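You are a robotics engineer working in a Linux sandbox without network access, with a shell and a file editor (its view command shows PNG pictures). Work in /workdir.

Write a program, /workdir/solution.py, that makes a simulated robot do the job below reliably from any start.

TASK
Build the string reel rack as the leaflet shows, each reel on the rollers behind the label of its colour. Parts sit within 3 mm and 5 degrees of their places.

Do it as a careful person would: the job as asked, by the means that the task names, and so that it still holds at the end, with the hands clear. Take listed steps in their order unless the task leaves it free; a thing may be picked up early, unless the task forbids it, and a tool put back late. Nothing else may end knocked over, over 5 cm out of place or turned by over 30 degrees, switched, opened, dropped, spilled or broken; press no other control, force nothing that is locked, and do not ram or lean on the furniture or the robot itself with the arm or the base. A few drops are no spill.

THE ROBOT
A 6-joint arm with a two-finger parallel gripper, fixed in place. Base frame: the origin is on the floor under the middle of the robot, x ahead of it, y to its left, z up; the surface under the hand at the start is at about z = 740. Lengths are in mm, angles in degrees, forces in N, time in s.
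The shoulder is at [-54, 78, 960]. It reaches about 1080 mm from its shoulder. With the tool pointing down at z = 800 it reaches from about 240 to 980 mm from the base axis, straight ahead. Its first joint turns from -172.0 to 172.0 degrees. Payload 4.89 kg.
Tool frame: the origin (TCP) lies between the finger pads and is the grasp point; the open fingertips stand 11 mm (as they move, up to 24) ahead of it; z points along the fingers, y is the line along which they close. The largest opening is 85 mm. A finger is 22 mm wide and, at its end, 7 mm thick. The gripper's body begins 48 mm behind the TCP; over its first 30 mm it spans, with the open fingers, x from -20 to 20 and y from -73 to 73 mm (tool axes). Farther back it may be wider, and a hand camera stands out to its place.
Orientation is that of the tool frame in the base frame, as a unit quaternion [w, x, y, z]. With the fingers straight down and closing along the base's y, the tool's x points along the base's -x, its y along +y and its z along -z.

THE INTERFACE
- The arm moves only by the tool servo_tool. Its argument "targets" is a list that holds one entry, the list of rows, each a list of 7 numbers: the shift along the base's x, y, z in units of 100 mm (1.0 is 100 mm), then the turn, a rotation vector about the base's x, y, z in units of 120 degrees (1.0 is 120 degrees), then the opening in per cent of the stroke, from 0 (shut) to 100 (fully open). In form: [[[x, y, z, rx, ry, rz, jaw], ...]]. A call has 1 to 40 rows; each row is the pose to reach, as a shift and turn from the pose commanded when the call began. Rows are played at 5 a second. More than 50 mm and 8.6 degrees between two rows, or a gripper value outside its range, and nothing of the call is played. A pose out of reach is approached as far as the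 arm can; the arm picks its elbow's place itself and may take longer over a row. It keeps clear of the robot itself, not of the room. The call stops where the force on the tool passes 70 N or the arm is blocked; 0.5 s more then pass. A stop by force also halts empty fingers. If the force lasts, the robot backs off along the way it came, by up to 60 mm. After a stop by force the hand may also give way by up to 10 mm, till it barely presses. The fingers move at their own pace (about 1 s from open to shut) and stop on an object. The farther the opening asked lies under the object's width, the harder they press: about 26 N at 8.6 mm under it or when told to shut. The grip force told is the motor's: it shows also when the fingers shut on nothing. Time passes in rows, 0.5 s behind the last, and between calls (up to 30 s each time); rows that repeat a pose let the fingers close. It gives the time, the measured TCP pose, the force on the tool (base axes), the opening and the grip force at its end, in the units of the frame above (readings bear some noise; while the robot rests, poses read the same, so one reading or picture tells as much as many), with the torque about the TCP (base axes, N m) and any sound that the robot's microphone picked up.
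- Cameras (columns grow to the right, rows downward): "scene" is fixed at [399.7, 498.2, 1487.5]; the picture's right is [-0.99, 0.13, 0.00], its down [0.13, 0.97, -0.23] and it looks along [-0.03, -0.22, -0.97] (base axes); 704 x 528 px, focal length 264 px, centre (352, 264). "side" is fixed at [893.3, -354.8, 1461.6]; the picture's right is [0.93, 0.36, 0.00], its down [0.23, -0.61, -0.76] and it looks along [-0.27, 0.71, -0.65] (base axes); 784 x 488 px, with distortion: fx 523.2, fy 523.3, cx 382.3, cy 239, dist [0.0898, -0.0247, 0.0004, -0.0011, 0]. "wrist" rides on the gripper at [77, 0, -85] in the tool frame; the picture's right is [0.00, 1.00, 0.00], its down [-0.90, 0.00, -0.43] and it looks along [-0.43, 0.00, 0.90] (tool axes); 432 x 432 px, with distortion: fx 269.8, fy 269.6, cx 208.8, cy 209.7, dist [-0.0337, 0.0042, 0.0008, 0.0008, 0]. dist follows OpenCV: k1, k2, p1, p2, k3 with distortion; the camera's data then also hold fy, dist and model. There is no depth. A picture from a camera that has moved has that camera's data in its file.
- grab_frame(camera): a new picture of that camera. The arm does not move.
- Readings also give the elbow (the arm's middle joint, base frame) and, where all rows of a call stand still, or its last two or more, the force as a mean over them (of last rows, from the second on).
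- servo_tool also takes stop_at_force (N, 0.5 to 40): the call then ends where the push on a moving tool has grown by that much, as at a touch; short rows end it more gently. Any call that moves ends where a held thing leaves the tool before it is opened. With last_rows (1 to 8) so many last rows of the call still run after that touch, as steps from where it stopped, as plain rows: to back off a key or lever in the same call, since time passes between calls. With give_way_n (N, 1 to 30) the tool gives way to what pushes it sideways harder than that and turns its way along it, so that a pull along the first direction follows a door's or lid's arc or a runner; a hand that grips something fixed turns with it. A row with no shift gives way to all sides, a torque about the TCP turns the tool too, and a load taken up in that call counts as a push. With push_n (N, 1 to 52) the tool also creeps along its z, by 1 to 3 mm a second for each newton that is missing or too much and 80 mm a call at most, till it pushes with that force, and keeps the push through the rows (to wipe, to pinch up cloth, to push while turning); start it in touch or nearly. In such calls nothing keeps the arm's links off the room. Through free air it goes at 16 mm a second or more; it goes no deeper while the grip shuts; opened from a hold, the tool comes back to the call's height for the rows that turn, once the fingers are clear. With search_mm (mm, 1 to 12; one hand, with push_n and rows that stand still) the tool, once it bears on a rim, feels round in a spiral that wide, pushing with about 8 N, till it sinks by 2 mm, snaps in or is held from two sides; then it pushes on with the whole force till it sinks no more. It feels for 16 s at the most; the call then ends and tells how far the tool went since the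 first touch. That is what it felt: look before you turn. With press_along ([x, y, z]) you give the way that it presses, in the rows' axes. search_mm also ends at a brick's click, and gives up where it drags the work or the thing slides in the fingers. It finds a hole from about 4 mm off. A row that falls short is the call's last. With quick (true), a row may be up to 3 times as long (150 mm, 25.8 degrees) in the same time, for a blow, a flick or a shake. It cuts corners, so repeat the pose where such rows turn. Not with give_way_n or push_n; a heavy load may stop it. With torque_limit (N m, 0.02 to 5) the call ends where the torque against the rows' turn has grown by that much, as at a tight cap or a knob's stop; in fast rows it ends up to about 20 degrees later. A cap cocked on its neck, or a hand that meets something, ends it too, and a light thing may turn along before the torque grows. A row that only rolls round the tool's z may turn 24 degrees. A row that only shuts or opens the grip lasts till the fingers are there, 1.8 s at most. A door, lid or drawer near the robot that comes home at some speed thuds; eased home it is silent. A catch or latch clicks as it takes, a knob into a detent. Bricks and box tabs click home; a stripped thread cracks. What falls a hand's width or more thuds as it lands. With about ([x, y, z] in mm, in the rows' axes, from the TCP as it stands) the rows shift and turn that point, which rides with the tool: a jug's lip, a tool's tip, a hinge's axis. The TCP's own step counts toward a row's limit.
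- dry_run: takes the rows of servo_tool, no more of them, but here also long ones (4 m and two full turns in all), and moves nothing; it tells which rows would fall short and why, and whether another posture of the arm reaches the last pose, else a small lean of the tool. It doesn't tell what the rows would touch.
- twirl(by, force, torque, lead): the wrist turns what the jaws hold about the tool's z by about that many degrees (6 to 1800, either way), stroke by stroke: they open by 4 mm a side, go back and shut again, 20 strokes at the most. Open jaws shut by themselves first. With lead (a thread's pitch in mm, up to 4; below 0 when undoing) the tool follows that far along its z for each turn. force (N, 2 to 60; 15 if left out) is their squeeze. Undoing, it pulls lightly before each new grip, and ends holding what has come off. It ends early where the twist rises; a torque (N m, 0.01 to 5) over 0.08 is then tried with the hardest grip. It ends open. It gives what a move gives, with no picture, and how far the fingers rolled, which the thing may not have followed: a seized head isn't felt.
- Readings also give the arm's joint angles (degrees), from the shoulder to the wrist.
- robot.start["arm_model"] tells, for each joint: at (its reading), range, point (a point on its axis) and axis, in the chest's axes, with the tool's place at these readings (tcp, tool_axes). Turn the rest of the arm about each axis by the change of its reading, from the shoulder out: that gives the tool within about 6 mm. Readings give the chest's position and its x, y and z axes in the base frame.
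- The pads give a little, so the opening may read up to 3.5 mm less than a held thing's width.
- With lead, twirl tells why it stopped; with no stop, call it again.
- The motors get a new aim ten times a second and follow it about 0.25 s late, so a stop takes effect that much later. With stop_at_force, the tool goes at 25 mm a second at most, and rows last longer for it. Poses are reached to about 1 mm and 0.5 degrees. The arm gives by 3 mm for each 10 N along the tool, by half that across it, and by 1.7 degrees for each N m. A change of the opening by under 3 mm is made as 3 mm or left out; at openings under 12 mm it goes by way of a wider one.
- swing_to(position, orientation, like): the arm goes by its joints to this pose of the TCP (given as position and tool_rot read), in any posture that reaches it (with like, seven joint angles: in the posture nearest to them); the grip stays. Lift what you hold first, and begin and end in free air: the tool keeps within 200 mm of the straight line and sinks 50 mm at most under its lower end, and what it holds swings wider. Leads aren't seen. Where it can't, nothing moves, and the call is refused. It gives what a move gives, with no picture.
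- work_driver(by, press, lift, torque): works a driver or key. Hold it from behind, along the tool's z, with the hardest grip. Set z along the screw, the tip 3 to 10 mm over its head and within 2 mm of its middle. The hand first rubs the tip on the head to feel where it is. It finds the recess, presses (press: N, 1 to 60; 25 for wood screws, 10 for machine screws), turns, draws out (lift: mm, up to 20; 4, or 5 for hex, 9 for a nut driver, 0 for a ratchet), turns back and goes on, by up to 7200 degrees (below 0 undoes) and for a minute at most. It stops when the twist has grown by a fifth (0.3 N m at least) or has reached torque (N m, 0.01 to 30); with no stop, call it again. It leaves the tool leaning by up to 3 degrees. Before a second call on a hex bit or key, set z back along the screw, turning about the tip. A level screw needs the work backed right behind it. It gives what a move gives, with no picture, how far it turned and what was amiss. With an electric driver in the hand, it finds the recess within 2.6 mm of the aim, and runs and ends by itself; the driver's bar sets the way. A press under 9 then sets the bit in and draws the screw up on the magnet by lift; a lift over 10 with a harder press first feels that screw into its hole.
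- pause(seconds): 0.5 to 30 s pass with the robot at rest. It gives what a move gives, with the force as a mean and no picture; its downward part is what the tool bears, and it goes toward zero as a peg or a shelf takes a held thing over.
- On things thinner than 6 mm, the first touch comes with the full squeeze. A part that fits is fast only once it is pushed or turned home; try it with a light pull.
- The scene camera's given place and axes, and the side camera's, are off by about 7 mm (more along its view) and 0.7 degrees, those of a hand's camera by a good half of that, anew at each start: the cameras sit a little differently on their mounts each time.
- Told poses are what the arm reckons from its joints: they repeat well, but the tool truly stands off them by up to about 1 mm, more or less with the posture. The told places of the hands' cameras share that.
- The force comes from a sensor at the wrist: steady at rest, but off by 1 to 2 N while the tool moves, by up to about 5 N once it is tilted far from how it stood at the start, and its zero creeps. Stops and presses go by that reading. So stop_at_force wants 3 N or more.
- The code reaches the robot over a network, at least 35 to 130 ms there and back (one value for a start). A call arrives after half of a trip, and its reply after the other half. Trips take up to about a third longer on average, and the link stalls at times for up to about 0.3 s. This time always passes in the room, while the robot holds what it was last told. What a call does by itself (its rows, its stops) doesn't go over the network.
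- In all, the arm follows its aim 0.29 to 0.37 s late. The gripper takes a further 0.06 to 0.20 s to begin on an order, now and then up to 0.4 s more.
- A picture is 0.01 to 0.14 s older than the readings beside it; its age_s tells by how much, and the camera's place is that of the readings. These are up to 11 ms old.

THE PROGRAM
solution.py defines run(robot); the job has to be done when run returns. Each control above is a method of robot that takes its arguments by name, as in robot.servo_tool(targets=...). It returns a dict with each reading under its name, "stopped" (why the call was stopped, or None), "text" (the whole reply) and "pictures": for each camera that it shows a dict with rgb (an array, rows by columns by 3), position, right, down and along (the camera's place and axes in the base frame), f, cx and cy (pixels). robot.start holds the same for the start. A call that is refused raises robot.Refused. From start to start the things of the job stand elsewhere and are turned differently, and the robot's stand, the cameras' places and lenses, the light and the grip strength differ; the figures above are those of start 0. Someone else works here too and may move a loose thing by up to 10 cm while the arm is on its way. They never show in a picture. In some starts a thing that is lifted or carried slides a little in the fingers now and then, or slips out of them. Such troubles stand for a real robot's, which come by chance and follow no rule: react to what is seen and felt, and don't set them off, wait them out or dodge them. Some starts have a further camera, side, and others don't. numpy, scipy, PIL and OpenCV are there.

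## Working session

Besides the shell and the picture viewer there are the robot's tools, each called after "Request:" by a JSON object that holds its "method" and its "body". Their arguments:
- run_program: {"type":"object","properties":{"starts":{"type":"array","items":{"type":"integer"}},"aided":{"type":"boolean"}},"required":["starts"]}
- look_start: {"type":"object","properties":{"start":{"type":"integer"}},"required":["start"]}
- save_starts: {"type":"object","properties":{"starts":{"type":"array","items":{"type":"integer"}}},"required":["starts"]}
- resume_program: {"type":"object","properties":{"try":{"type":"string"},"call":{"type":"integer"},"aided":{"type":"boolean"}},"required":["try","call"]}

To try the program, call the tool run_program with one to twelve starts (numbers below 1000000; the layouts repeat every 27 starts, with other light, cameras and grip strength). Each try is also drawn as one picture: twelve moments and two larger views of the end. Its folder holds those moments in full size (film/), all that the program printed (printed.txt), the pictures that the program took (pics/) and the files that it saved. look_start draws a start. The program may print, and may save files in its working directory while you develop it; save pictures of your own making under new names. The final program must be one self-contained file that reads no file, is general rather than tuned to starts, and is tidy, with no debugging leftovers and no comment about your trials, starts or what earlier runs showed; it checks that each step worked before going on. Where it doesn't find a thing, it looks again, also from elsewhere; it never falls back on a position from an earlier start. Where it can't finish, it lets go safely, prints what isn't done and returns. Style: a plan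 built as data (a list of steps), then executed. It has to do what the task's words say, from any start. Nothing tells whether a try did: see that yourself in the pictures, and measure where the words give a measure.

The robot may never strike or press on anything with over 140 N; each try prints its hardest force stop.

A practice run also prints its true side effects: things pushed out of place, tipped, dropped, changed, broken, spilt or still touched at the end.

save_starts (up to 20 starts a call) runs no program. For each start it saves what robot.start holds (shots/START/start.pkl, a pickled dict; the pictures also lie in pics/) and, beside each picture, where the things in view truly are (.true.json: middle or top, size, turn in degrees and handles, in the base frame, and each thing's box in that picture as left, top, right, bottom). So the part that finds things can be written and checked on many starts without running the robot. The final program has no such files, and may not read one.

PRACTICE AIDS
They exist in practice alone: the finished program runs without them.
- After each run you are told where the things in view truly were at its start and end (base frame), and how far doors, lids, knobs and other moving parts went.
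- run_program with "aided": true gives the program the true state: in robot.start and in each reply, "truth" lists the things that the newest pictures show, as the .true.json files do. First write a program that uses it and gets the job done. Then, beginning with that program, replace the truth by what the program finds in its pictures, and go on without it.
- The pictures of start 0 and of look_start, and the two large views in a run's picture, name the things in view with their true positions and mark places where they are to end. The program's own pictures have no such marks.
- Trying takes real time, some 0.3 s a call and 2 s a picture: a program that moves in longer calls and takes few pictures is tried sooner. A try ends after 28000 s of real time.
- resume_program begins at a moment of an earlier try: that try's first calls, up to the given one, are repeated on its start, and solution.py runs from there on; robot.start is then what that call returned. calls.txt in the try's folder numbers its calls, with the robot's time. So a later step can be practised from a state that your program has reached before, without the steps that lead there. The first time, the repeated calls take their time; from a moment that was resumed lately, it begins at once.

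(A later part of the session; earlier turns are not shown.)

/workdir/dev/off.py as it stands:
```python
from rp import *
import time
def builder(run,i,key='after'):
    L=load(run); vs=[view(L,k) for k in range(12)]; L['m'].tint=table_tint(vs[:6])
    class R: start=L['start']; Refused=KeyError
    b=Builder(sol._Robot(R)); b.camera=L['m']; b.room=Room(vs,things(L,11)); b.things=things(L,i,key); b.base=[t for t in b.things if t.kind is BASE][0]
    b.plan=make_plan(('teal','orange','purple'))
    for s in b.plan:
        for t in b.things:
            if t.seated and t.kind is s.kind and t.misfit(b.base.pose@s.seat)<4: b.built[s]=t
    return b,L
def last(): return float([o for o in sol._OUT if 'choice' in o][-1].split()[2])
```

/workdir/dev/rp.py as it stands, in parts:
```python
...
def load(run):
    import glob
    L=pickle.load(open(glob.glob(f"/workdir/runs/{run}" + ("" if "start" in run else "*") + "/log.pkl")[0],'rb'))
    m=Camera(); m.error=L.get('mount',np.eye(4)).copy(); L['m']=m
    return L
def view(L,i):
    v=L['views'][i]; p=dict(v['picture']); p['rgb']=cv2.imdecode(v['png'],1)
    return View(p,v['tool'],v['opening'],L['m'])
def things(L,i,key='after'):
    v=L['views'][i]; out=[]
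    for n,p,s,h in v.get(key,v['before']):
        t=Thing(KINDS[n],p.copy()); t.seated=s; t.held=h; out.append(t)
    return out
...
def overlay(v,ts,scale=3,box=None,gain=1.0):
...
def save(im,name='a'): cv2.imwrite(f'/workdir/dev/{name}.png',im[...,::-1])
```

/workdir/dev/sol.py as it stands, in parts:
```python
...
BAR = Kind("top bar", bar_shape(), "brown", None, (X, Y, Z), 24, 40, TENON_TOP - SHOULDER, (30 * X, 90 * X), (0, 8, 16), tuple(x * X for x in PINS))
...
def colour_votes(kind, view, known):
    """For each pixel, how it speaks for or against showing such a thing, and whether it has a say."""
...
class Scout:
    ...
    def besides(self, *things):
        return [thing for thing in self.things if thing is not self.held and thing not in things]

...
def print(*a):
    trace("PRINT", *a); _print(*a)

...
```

```bash
cd /workdir/runs; awk '/step top bar/,0' 022_start35/trace.txt | grep "PRINT\|found top\| grip \|set aside\|missing\|reviewed top\|draw\|true wood\|fit part" | cut -c1-140 | head -40; echo; awk '/step top bar/,0' 022_start28/trace.txt | grep "PRINT\|found top\| grip \|set aside\|missing\|reviewed top\|draw\|true wood\|fit part" | cut -c1-140 | head -9;  cd ../dev;  export OMP_NUM_THREADS=1 OPENBLAS_NUM_THREADS=1; cat > t.py <<'E'
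from off import *
rows=[]
for run in ('022_start28','022_start35','022_start40'):
    L=load(run); n=len(L['views']); ids=range(n-3,n); print(n)
    rows.append(np.hstack([overlay(view(L,i),[t for t in things(L,n-1) if not t.seated],1.25,gain=1.3,box=(0,20,432,380)) for i in ids]))
save(np.vstack(rows))
E
python3 t.py
```

```text
[387] grip top bar [387.61 509.11 763.  ] [-32.     0.    16.15] lean 0.0 38 None
[389] fit part 0.28 154 [-0.58  2.23  0.  ] [-0.   -0.    0.24]
[389] PRINT top bar onto the uprights: the top bar is not where it was
[396] reviewed top bar 0.36 [ 1.47 -0.18  0.  ]
[396] found top bar 0.87 [393.44 512.31 763.  ] [  0.     0.   -53.43]
[396] grip top bar [393.44 512.31 763.  ] [-32.     0.    16.15] lean 0.0 38 None
[398] fit part 0.91 154 [-0.39 -0.24  0.02] [-0.   -0.    0.04]
[402]    true wooden top bar [393.0, 512.0, 803.0] -54.0 0 in tool [-32.2  -0.2  16.5] w 23.9
[404]    true wooden top bar [613.0, 309.0, 997.0] 65.0 0 in tool [-31.8  -0.8  16.7] w 23.9
[406]    true wooden top bar [502.0, 325.0, 796.0] 3.0 84 in tool [-19.8 134.2 187. ] w 33.8
[406] PRINT top bar onto the uprights: staged drop 20/24
[415] missing top bar 0.46
[421] missing top bar 0.46
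[427] found top bar 0.46 [607.82  -9.52 755.  ] [ -0.    -0.   -45.06]
[427] grip teal reel [639.81 350.67 855.58] [-25.67  -0.    48.2 ] lean 20.0 44 None
[429] fit part 0.72 97 [-0.01 -0.02 -0.  ] [-0.   -0.    0.79]
[438]    true wooden top bar [478.0, 315.0, 791.0] 10.0 90 in tool [155.5 -77.9 113.7] w 30.0
[450] grip top bar [607.82  -9.52 755.  ] [-32.     0.    19.15] lean 0.0 38 None
[452] fit part 0.12 154 [ 8.02 -0.67  0.  ] [ 0.   -0.   -0.23]
[452] PRINT top bar onto the uprights: the top bar is not where it was
[459] reviewed top bar 0.06 [-0.05 -1.47  8.  ]
[459] missing top bar 0.07
[465] found top bar 0.48 [466.47 354.49 763.  ] [-0.    0.   36.07]
[465] grip top bar [466.47 354.49 763.  ] [-32.    -0.    16.15] lean 0.0 38 None
[467] fit part 0.13 154 [-0.19 -0.46  0.  ] [-0.   -0.    0.15]
[467] PRINT top bar onto the uprights: the top bar is not where it was
[474] reviewed top bar 0.07 [ 0.53  0.36 -0.  ]
[474] missing top bar 0.25
[480] missing top bar 0.25
[486] missing top bar 0.28
[492] missing top bar 0.28
[498] missing top bar 0.28
[504] missing top bar 0.28
[510] missing top bar 0.28
[516] missing top bar 0.29
[522] missing top bar 0.31
[528] missing top bar 0.36
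[534] missing top bar 0.36
[540] found top bar 0.36 [ 697.89 -274.44  747.  ] [-0.    0.   44.97]
[540] draw out [ 697.89 -274.44  747.  ] [ 0. 45.  0.] [-0.   -0.57 -0.82]

[384] grip top bar [348.25 604.22 763.  ] [-32.     0.    16.15] lean 0.0 38 None
[386] fit part 0.76 154 [-0.11  0.44  0.02] [ 0.   -0.   -0.05]
[390]    true wooden top bar [348.0, 603.0, 803.0] -45.0 0 in tool [-31.3  -0.3  16. ] w 23.9
[392]    true wooden top bar [529.0, 483.0, 997.0] -172.0 0 in tool [-32.2  -0.6  15.9] w 23.9
[393]    true wooden top bar [527.0, 482.0, 995.0] -173.0 5 in tool [-31.5  -0.2  16.5] w 23.9
[394]    true wooden top bar [551.0, 538.0, 805.0] -127.0 61 in tool [-14.4  98.8 200.9] w 34.0
[394] PRINT top bar onto the uprights: staged drop 21/31
[403] missing top bar 0.32
[409] missing top bar 0.32
201
226
97
```

View /workdir/dev/a.png

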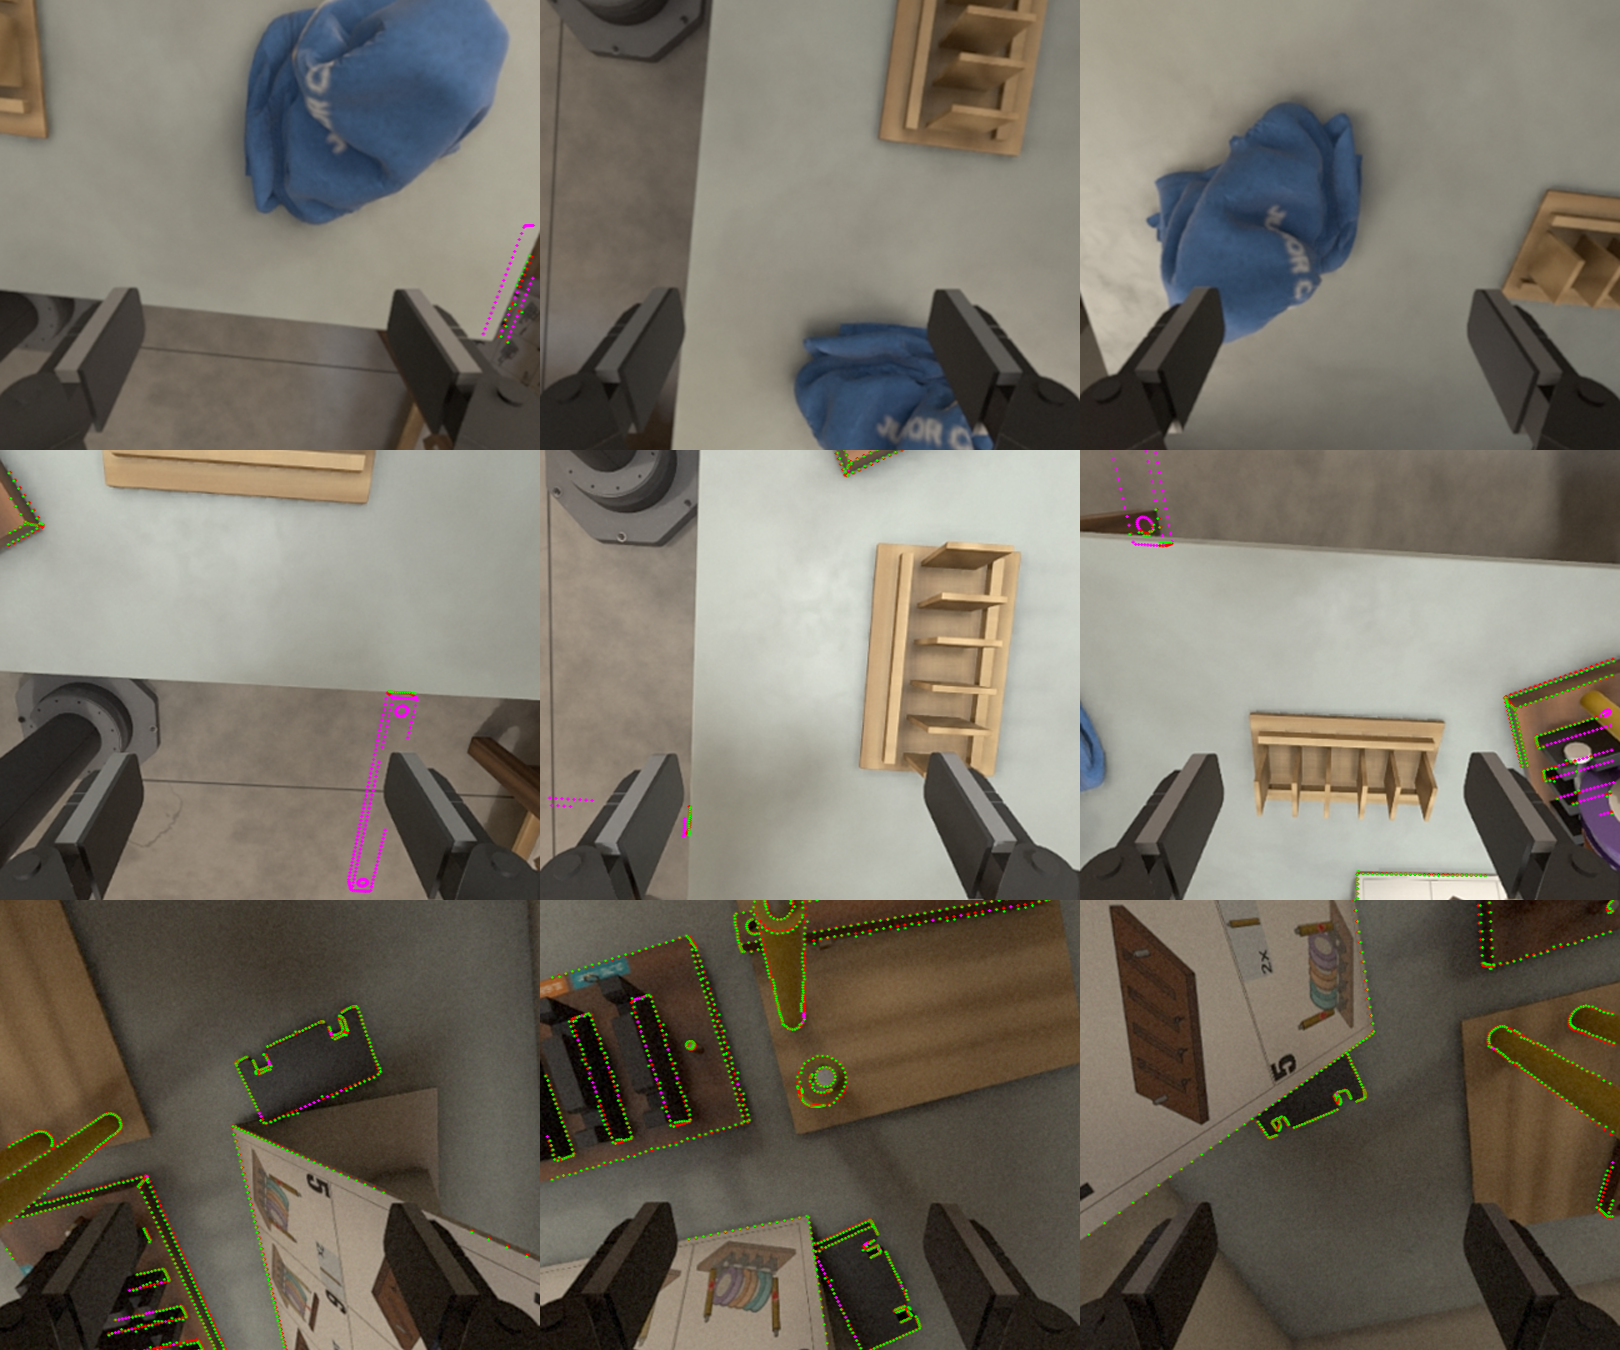

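```bash
cd /workdir/runs; awk '/slot 4 1/,/slot 4 5/' 022_start40/trace.txt | grep "PRINT\|found div\| grip \|set aside\|missing\|draw\|true black\|fit part\|choice\|TEXT" | cut -c1-240; cd ../dev;  export OMP_NUM_THREADS=1 OPENBLAS_NUM_THREADS=1; cat > t.py <<'E'
from off import *
rows=[]
for run,call in (('022_start28',403),('022_start35',415)):
    L=load(run); ids=[i for i,v in enumerate(L['views']) if call-6<v['call']<=call]; b,L=builder(run,ids[-1]); print(ids)
    vs=[view(L,i) for i in ids]
    rows.append(np.hstack([overlay(v,[],1.2,gain=1.3,box=(0,20,432,340)) for v in vs]))
    rows.append(np.hstack([cv2.resize(np.dstack([v.colour('brown')*255]+[v.colour('brown')*255*colour_votes(BAR,v,b.besides())[...,1]]*2).astype(np.uint8),None,fx=1.2,fy=1.2)[24:408] for v in vs]))
save(np.vstack(rows))
E
python3 t.py
```

```text
[159] choice 66.04
[159] grip divider [655.81 680.68 760.82] [ -0.   -16.11  -0.  ] lean 27.04 74 [-0. -1.  0.]
[161] fit part 0.4 131 [ 0.03 -0.1   0.2 ] [0.03 1.86 0.95]
[161] PRINT divider into slot 4: the divider is not where it was
[168] found divider 0.66 [656.9  682.38 747.28] [ 48.55 -95.24 -94.98]
[168] choice 4.91
[168] draw out [656.9  682.38 747.28] [38.97 22.5   0.  ] [ 0.3  -0.17 -0.94]
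[170] TEXT ["stopped in row 11: the force on the tool changed by as much as was asked; the commanded pose now lies on the row's line, as far along as the tool got"]
[171] TEXT ['out of reach, approached as far as the arm can: row 10 (row 10: joint 3 at its end (1 is at the shoulder); short by 1.0 mm and 0.0 degrees)']
[171]    true black divider [683.0, 700.0, 748.0] -68.0 90 in tool [ 5.  -2.4 33.9] w 0.0
[171] PRINT divider into slot 4: a pose was out of reach
[178] found divider 0.7 [684.03 699.26 748.17] [ 46.38 -97.89 -96.75]
[178] PRINT divider into slot 4: there is no room to grip the divider
[185] PRINT divider into slot 4: there is no room to grip the divider
[227] PRINT divider into slot 4: there is no room to grip the divider
[234] PRINT divider into slot 4: there is no room to grip the divider
[241] PRINT divider into slot 4: there is no room to grip the divider
[248] PRINT divider into slot 4: there is no room to grip the divider
[255] PRINT divider into slot 4: there is no room to grip the divider
[262] PRINT divider into slot 4: there is no room to grip the divider
[269] PRINT divider into slot 4: there is no room to grip the divider
[276] PRINT Giving up, as 16 tries did not get the divider into slot 4. Not done: divider into slot 4, roller into the front notches, roller into the rear notches, teal reel behind its label, orange reel behind its label, purple reel behind
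[121, 122, 123]
[129, 130, 131]
```

View /workdir/dev/a.png

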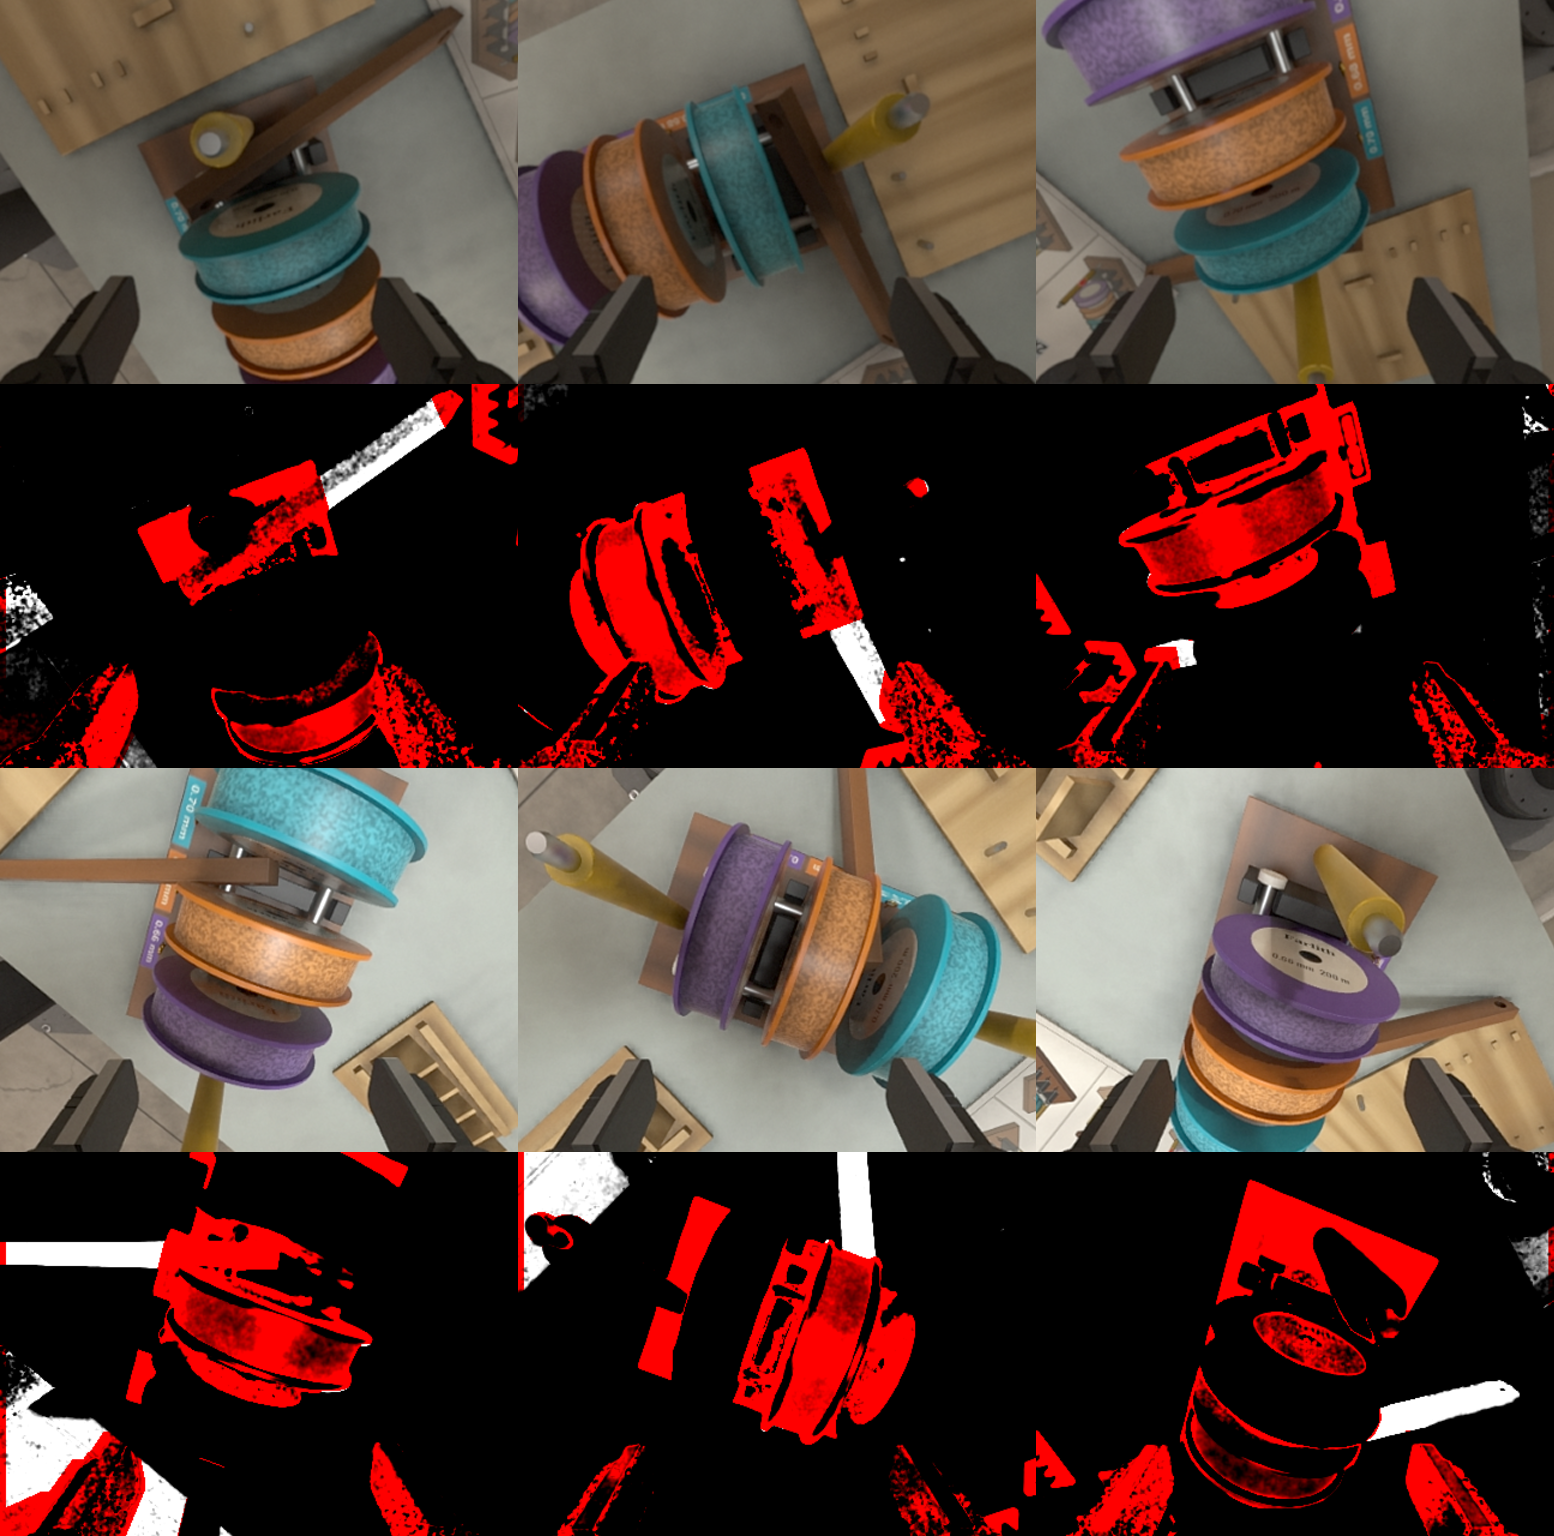

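```bash
cd /workdir; wc -l src/*.py; cat src/10_geometry.py src/20_kit.py
```

```text
  255 src/10_geometry.py
  166 src/20_kit.py
  216 src/30_vision.py
  196 src/40_finding.py
  146 src/50_arm.py
  114 src/60_grips.py
  239 src/70_scout.py
  401 src/80_build.py
 1733 total
"""Builds the string reel rack: dividers, rollers, reels, uprights, top bar.

Things are found with the wrist camera, first by colour and then by laying the edges of their
models on the pictures. Lengths are in mm, angles in degrees, poses are 4 x 4 matrices.
"""
import functools
import heapq
import itertools
from dataclasses import dataclass, field, replace

import cv2
import numpy as np
from numpy.linalg import inv, norm
from scipy.spatial import ConvexHull, KDTree
from scipy.spatial.transform import Rotation
from scipy.stats import qmc

TABLE = 740.0
FULL_OPENING = 85.0
X, Y, Z = np.eye(3)


class Setback(Exception):
    """A step went wrong and may be tried again. place tells where to look, if not below the hand."""

    def __init__(self, message, place=None):
        super().__init__(message)
        self.place = place


class Bump(Setback):
    """The arm, or what it holds, ran into something."""


class Failure(Exception):
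    """The job cannot be finished."""


# ---------------------------------------------------------------- poses

def pose_of(position=(0, 0, 0), axes=np.eye(3)):
    pose = np.eye(4)
    pose[:3, :3], pose[:3, 3] = axes, position
    return pose


def shift(x=0.0, y=0.0, z=0.0):
    return pose_of((x, y, z))


def turn(vector):
    return pose_of(axes=cv2.Rodrigues(np.radians(np.asarray(vector, float)))[0])


def about(point, motion):
    return pose_of(point) @ motion @ pose_of(-point)


def turn_vector(pose):
    return Rotation.from_matrix(pose[:3, :3]).as_rotvec(degrees=True)


def twist(six):
    return shift(*six[:3]) @ turn(six[3:])


def spot(pose):
    return pose[:3, 3]


def carry(pose, points):
    return np.asarray(points) @ pose[:3, :3].T + pose[:3, 3]


def unit(vectors):
    return vectors / np.maximum(norm(vectors, axis=-1, keepdims=True), 1e-9)


def bearing(vector):
    return np.degrees(np.arctan2(vector[1], vector[0]))


def wrap(angle):
    return (angle + 180) % 360 - 180


def angle_between(a, b):
    return np.degrees(np.arccos(np.clip(unit(a) @ unit(b), -1, 1)))


def aligning(a, b):
    """The shortest turn that takes direction a to direction b."""
    return turn(unit(np.cross(a, b)) * angle_between(a, b))


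# ---------------------------------------------------------------- shapes

class Solid:
    """A box, or with round_about the cylinder inside that box along this axis."""

    def __init__(self, low, high, round_about=None, pose=np.eye(4)):
        low, high = np.array(low, float), np.array(high, float)
        self.pose = pose @ pose_of((low + high) / 2)
        self.inverse = inv(self.pose)
        self.half = abs(high - low) / 2
        self.axis = round_about
        self.across = [] if round_about is None else [i for i in range(3) if i != round_about]
        self.flat = [i for i in range(3) if i not in self.across]
        self.radius = self.half[self.across[0]] if self.across else 0.0

    def distance(self, points):
        local = carry(self.inverse, points)
        beyond = abs(local[:, self.flat]) - self.half[self.flat]
        if self.across:
            beyond = np.column_stack([beyond, norm(local[:, self.across], axis=1) - self.radius])
        return norm(np.maximum(beyond, 0), axis=1) + np.minimum(beyond.max(axis=1), 0)

    def hides(self, points, eye, grow):
        """Which of the points lie behind the solid, grown on all sides, as seen from the eye."""
        start = carry(self.inverse, points)
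        way = carry(self.inverse, eye) - start + 1e-9
        half = self.half[self.flat] + grow
        walls = np.stack([(side * half - start[:, self.flat]) / way[:, self.flat] for side in (-1, 1)])
        enter, leave = walls.min(axis=0).max(axis=1), walls.max(axis=0).min(axis=1)
        if self.across:
            start, way = start[:, self.across], way[:, self.across]
            a, b = (way * way).sum(axis=1), (start * way).sum(axis=1)
            root = np.sqrt(np.maximum(b * b - a * ((start * start).sum(axis=1) - (self.radius + grow) ** 2), 0))
            enter, leave = np.maximum(enter, (-b - root) / a), np.minimum(leave, (-b + root) / a)
        return np.maximum(enter, 0) < np.minimum(leave, 1)

    def skin(self, spacing):
        """Points all over the surface."""
        ticks = [np.linspace(-1, 1, 1 + int(np.ceil(2 * half / spacing))) for half in self.half]
        for i in self.across:
            ticks[i] = np.linspace(-1, 1, max(5, len(ticks[i])))
        grid = np.stack(np.meshgrid(*ticks), axis=-1).reshape(-1, 3)
        grid = grid[abs(grid).max(axis=1) == 1]
        if self.across:
            section = grid[:, self.across]
            grid[:, self.across] = unit(section) * abs(section).max(axis=1, keepdims=True)
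        return carry(self.pose, grid * self.half)


def spread(points, count):
    """So many of the points, as far from each other as may be."""
    chosen, gaps = [], norm(points - points.mean(axis=0), axis=1) + 1000
    for _ in range(count):
        chosen.append(points[gaps.argmax()])
        gaps = np.minimum(gaps, norm(points - chosen[-1], axis=1))
    return np.array(chosen)


OUTLINE, MARK, RECESS, CREASE = range(4)
BEVEL = 0.35


class Shape:
    """Solids that take up room, and samples of the edges that show in pictures.

    An edge sample holds its point, its tangent, the normals of its two faces and its sort.
    """

    def __init__(self, *solids):
        self.solids = list(solids)
        self.limbed = []
        self.edges = np.zeros((0, 13))
        self.skin = np.vstack([solid.skin(7) for solid in solids])
        self.centre = (self.skin.min(axis=0) + self.skin.max(axis=0)) / 2
        self.radius = norm(self.skin - self.centre, axis=1).max()
        inside = qmc.scale(qmc.Halton(3, scramble=False).random(10000), self.skin.min(axis=0), self.skin.max(axis=0))
        self.core = spread(inside[self.distance(inside) < -1], 60)

    @property
    def halo(self):
        """Points a little outside the core."""
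        margin = max(8, self.radius / 12)
        points = self.centre + (self.core - self.centre) * (1 + margin / abs(self.core - self.centre).max(axis=0))
        return points[self.distance(points) > margin / 3]

    def _add(self, points, tangents, first, second, sort):
        columns = [np.broadcast_to(column, points.shape) for column in (points, tangents, first, second)]
        self.edges = np.vstack([self.edges, np.column_stack(columns + [np.full(len(points), sort)])])

    def line(self, a, b, first, second, sort=OUTLINE):
        length = norm(b - a)
        steps = np.linspace(1.5, length - 1.5, int(1.6 * length ** 0.6))
        self._add(a + steps[:, None] * unit(b - a), unit(b - a), first, second, sort)

    def loop(self, corners, normal, sort=OUTLINE):
        """The rim of a face whose corners run counter-clockwise about its normal."""
        corners = np.array(corners, float)
        for a, b in zip(corners, np.roll(corners, -1, axis=0)):
            if norm(b - a) > 5:
                self.line(a, b, normal, unit(np.cross(b - a, normal)), sort)

    def prism(self, corners, normal, depth):
        """All edges of the body that reaches from a face to this depth behind it."""
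        corners = np.array(corners, float)
        self.loop(corners, normal)
        self.loop(corners[::-1] - depth * normal, -normal)
        sides = unit(np.cross(np.roll(corners, -1, axis=0) - corners, normal))
        for corner, before, after in zip(corners, np.roll(sides, 1, axis=0), sides):
            if np.cross(before, after) @ normal > 0:
                self.line(corner, corner - depth * normal, before, after)
            else:
                fillet = corner + 0.6 * BEVEL * (before + after)
                self.line(fillet, fillet - depth * normal, before, after, CREASE)

    def circle(self, centre, normal, radius, sort=OUTLINE):
        angles = np.linspace(0, 2 * np.pi, int(10 * radius ** 0.5), endpoint=False)[:, None]
        spokes = np.cos(angles) * np.roll(normal, 1) + np.sin(angles) * np.roll(normal, 2)
        self._add(centre + radius * spokes, np.cross(normal, spokes), normal, spokes, sort)

    def cylinders(self, *solids):
        for solid in solids:
            self.limbed.append(solid)
            for normal in (solid.pose[:3, solid.axis], -solid.pose[:3, solid.axis]):
                self.circle(spot(solid.pose) + normal * solid.half[solid.axis], normal, solid.radius)

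    def distance(self, points):
        return np.min([solid.distance(points) for solid in self.solids], axis=0)

    def hides(self, points, eye, grow):
        return np.any([solid.hides(points, eye, grow) for solid in self.solids], axis=0)

    def contour(self, eye):
        """Points, tangents, outward directions and sorts of the edges seen from the eye."""
        points, tangents, first, second, sorts = np.split(self.edges, [3, 6, 9, 12], axis=1)
        facing = np.array([(unit(eye - points) * normal).sum(axis=1, keepdims=True) for normal in (first, second)])
        sorts = np.where((sorts == OUTLINE) & (facing.min(axis=0) > 0.12), CREASE, sorts)
        shown = np.where(sorts == OUTLINE, facing.prod(axis=0) < 0, facing[0] > 0)[:, 0]
        front, flank = np.where(facing[0] > facing[1], (first, second), (second, first))
        points = points - BEVEL * (sorts == CREASE) * np.cross(front, np.cross(flank, front))
        rows = [np.hstack([points, tangents, second + first * (sorts == OUTLINE), sorts])[shown]]
        for solid in self.limbed:
            axis, half = solid.pose[:3, solid.axis], solid.half[solid.axis]
            toward = np.cross(axis, np.cross(eye - spot(solid.pose), axis))
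            share = solid.radius / max(norm(toward), solid.radius)
            steps = np.linspace(1.2 - half, half - 1.2, int(1.6 * (2 * half) ** 0.6))
            for side in (-1, 1) if share < 1 else ():
                out = share * unit(toward) + side * np.sqrt(1 - share ** 2) * np.cross(axis, unit(toward))
                limb = spot(solid.pose) + solid.radius * out + steps[:, None] * axis
                rows.append(np.hstack([limb, np.tile([*axis, *out, OUTLINE], (len(limb), 1))]))
        rows = np.vstack(rows)
        rows = rows[~self.hides(rows[:, :3], eye, -0.15)]
        before_itself = self.hides(eye + 3 * (rows[:, :3] + 0.7 * rows[:, 6:9] - eye), eye, -0.15)
        rows[before_itself & (rows[:, 9] == OUTLINE), 9] = MARK
        return rows[:, :3], rows[:, 3:6], rows[:, 6:9], rows[:, 9]


def rectangle(x0, x1, y0, y1, z):
    return [(x0, y0, z), (x1, y0, z), (x1, y1, z), (x0, y1, z)]


# ---------------------------------------------------------------- the kit
# Every part is gripped across its y. The base's origin is on its top, midway between its pins.

BASE_HEIGHT, SLOT_DEPTH, PIN_HEIGHT = 22.0, 12.0, 24.0
SLOTS, BAYS, PINS, NOTCHES = (-81, -27, 27, 81), (-54, 0, 54), (-116, 116), (-35, 35)
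LABEL_Y = -84.0
DIVIDER_TOP = 60 - SLOT_DEPTH
ROLLER_LEVEL = DIVIDER_TOP - 10
REEL_LEVEL = ROLLER_LEVEL + np.sqrt(66 ** 2 - 35.6 ** 2)
SHOULDER, TENON_TOP = 168.0, 186.0


def base_shape():
    pins = [Solid((x - 4, -4, 0), (x + 4, 4, PIN_HEIGHT), 2) for x in PINS]
    eyelets = [Solid((x - 6, -73, 0), (x + 6, -70, 22)) for x in BAYS]
    shape = Shape(Solid((-135, -92, -BASE_HEIGHT), (135, 70, 0)), *pins, *eyelets)
    shape.prism(rectangle(-135, 135, -91.9, 70.1, 0), Z, BASE_HEIGHT)
    for x in SLOTS:
        shape.loop(rectangle(x - 8.7, x + 8.7, -55.6, 55.6, 0)[::-1], Z, RECESS)
    for x in PINS:
        shape.circle(np.array([x, 0, PIN_HEIGHT]), Z, 3.0, MARK)
    shape.core = np.array([(x, y, -2) for x in np.linspace(-130, 130, 15) for y in np.linspace(-87, 65, 8)
                           if abs(x) > 100 or y > 60])
    return shape


def divider_shape():
    teeth = [Solid((a, -8, 0), (b, 8, 30)) for a, b in ((-55, -41.6), (-28.4, 28.4), (41.6, 55))]
    shape = Shape(Solid((-55, -8, -30), (55, 8, 14)), *teeth)
    half = [(55, -30), (55, 30), (44, 30), (41.6, 26), (41.6, 14), (28.4, 14), (28.4, 26), (26, 30)]
    profile = half + [(-x, z) for x, z in half[::-1]]
    shape.prism([(x, -8, z) for x, z in profile], -Y, 16)
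    return shape


def roller_shape():
    caps = [Solid((side * 90.5, -10, -10), (side * 96.5, 10, 10), 0) for side in (-1, 1)]
    shape = Shape(Solid((-90.5, -6, -6), (90.5, 6, 6), 0), *caps)
    shape.cylinders(*shape.solids)
    return shape


def reel_shape():
    flanges = [Solid((-60, side * 12, -60), (60, side * 15, 60), 1) for side in (-1, 1)]
    shape = Shape(Solid((-55, -12, -55), (55, 12, 55), 1), *flanges)
    shape.cylinders(*flanges)
    shape.core = np.array([carry(turn(angle * Y), (0, y, radius)) for angle in range(-72, 73, 8)
                           for y, radius in ((-13, 58), (0, 54), (13, 58))])
    return shape


def upright_shape():
    shape = Shape(Solid((-10, -10, 0), (10, 10, SHOULDER), 2), Solid((-5, -5, SHOULDER), (5, 5, TENON_TOP - 3), 2))
    shape.cylinders(shape.solids[0])
    shape.limbed.append(shape.solids[1])
    shape.circle(SHOULDER * Z, Z, 5.1, MARK)
    shape.circle(TENON_TOP * Z, Z, 3.5, MARK)
    return shape


def bar_shape():
    shape = Shape(Solid((-130, -12, -7), (130, 12, 7)))
    shape.prism(rectangle(-130, 130, -12, 12, 7), Z, 14)
    for x, side in itertools.product(PINS, (-1, 1)):
        shape.circle(np.array([x, 0, 7 * side]), side * Z, 5.7, MARK)
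    return shape


def leaflet_shape():
    lean = shift(0, -96.5, 5) @ turn(60 * X)
    shape = Shape(Solid((-210, 0, -3), (210, 300, 0), pose=lean))
    shape.solids.append(Solid((-205, 30, 0), (205, 96, 170)))
    shape.loop(carry(lean, rectangle(-210, 210, 0, 300, 0)), lean[:3, 2], MARK)
    return shape


def fingertip(opening):
    """How far the fingertips stand ahead of the TCP."""
    return np.sqrt(57.5 ** 2 - (opening / 2 - 5.7) ** 2) - 33


def link(a, b, width, thickness):
    """A bar of the gripper's linkage between two points (y, z) of the tool frame."""
    way = np.subtract(b, a)
    return Solid((-width / 2, -thickness / 2, -thickness / 2), (width / 2, norm(way) + thickness / 2, thickness / 2),
                 pose=shift(0, *a) @ turn(bearing(way) * X))


@functools.lru_cache(maxsize=None)
def hand_shape(opening):
    """The gripper and its camera in the tool frame."""
    inner, tip = opening / 2, fingertip(opening)
    crank = np.radians(32.6) - np.arcsin((inner - 5.7) / 57.5)
    knuckle = np.array([30.6 + 31.8 * np.cos(crank), -83.5 + 31.8 * np.sin(crank)])
    solids = [Solid((-20, -38, -90), (20, 38, -54)), Solid((-38, -38, -240), (38, 38, -80), 2),
              Solid((-57, -18, -130), (-37, 18, -85)), Solid((37, -8, -135), (70, 8, -108)),
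              Solid((64, -22, -125), (102, 22, -80))]
    for side in (-1, 1):
        mirror = np.array([side, 1])
        joint, heel = mirror * (inner + 7.5, tip - 44.5), mirror * (inner + 25.5, tip - 51)
        solids += [Solid((-11, side * inner, tip - 38), (11, side * (inner + 7.5), tip)),
                   Solid((-8, side * inner, tip - 38), (8, side * (inner + 10.5), tip - 7.5)),
                   Solid((-8, side * inner, tip - 38), (8, side * (inner + 14), tip - 11)),
                   link(joint, heel, 27, 13), link(mirror * (13.2, -77.5), joint, 39, 12),
                   link(mirror * knuckle, heel, 27, 13), link(mirror * (30.6, -83.5), mirror * knuckle, 27, 13)]
    return Shape(*solids)


@dataclass(eq=False)
class Kind:
    """A sort of thing: its model, the turns that leave it the same, and how it is handled."""
    name: str
    shape: Shape
    colour: str
    spin_axis: int = None       # the axis that it is round about
    flips: tuple = ()           # axes about which half a turn changes nothing
    width: float = 0.0          # across the grip
    lift: float = 0.0           # straight up, till it is free of where it was kept
    engage: float = 0.0         # how far above its seat it meets the rack
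    tumbles: tuple = ()         # turns in which it may lie when it does not stand as in the rack
    floors: tuple = (0,)        # heights over the table at which it may stand
    ends: tuple = (0 * X,)      # its points that must come down exactly over their places
    waists: tuple = ()          # points about which it looks much the same when turned upside down

    def likenesses(self, step=15):
        flips = [np.eye(4)] + [turn(180 * axis) for axis in self.flips]
        if self.spin_axis is None:
            return flips
        return [turn(angle * np.eye(3)[self.spin_axis]) @ flip for angle in range(0, 360, step) for flip in flips]


BASE = Kind("base", base_shape(), "brown")
LEAFLET = Kind("leaflet", leaflet_shape(), "white", floors=(3.5,))
DIVIDER = Kind("divider", divider_shape(), "black", None, (Z,), 16, 70, SLOT_DEPTH,
               (30 * X, 60 * X, 90 * X, 180 * X, 90 * Y), (0, 8, BASE_HEIGHT), (55 * X - 30 * Z, -55 * X - 30 * Z), (0 * Z,))
ROLLER = Kind("roller", roller_shape(), "steel", 0, (Z,), 12, 40, 20, (), (0, 8), (85 * X, -85 * X))
UPRIGHT = Kind("upright", upright_shape(), "yellow", 2, (), 20, 70, PIN_HEIGHT, (90 * X,), (0, 8), waists=(SHOULDER / 2 * Z,))
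BAR = Kind("top bar", bar_shape(), "brown", None, (X, Y, Z), 24, 40, TENON_TOP - SHOULDER, (30 * X, 90 * X), (0, 8, 16), tuple(x * X for x in PINS))
REELS = {colour: Kind(f"{colour} reel", reel_shape(), colour, 1, (Z,), 30, 75, 14, (), (8, BASE_HEIGHT + REEL_LEVEL - 60))
         for colour in ("teal", "purple", "orange")}
PARTS = {UPRIGHT: 2, **{reel: 1 for reel in REELS.values()}, BAR: 1, DIVIDER: 4, ROLLER: 2}


@dataclass(eq=False)
class Thing:
    kind: Kind
    pose: np.ndarray

    @property
    def centre(self):
        return carry(self.pose, self.kind.shape.centre)

    @property
    def skin(self):
        return carry(self.pose, self.kind.shape.skin)

    @property
    def core(self):
        return carry(self.pose, self.kind.shape.core)

    def distance(self, points):
        return self.kind.shape.distance(carry(inv(self.pose), points))

    def misfit(self, pose):
        """How far the thing stands out of the room that it would fill at that pose."""
        return Thing(self.kind, pose).distance(self.skin).max()
```

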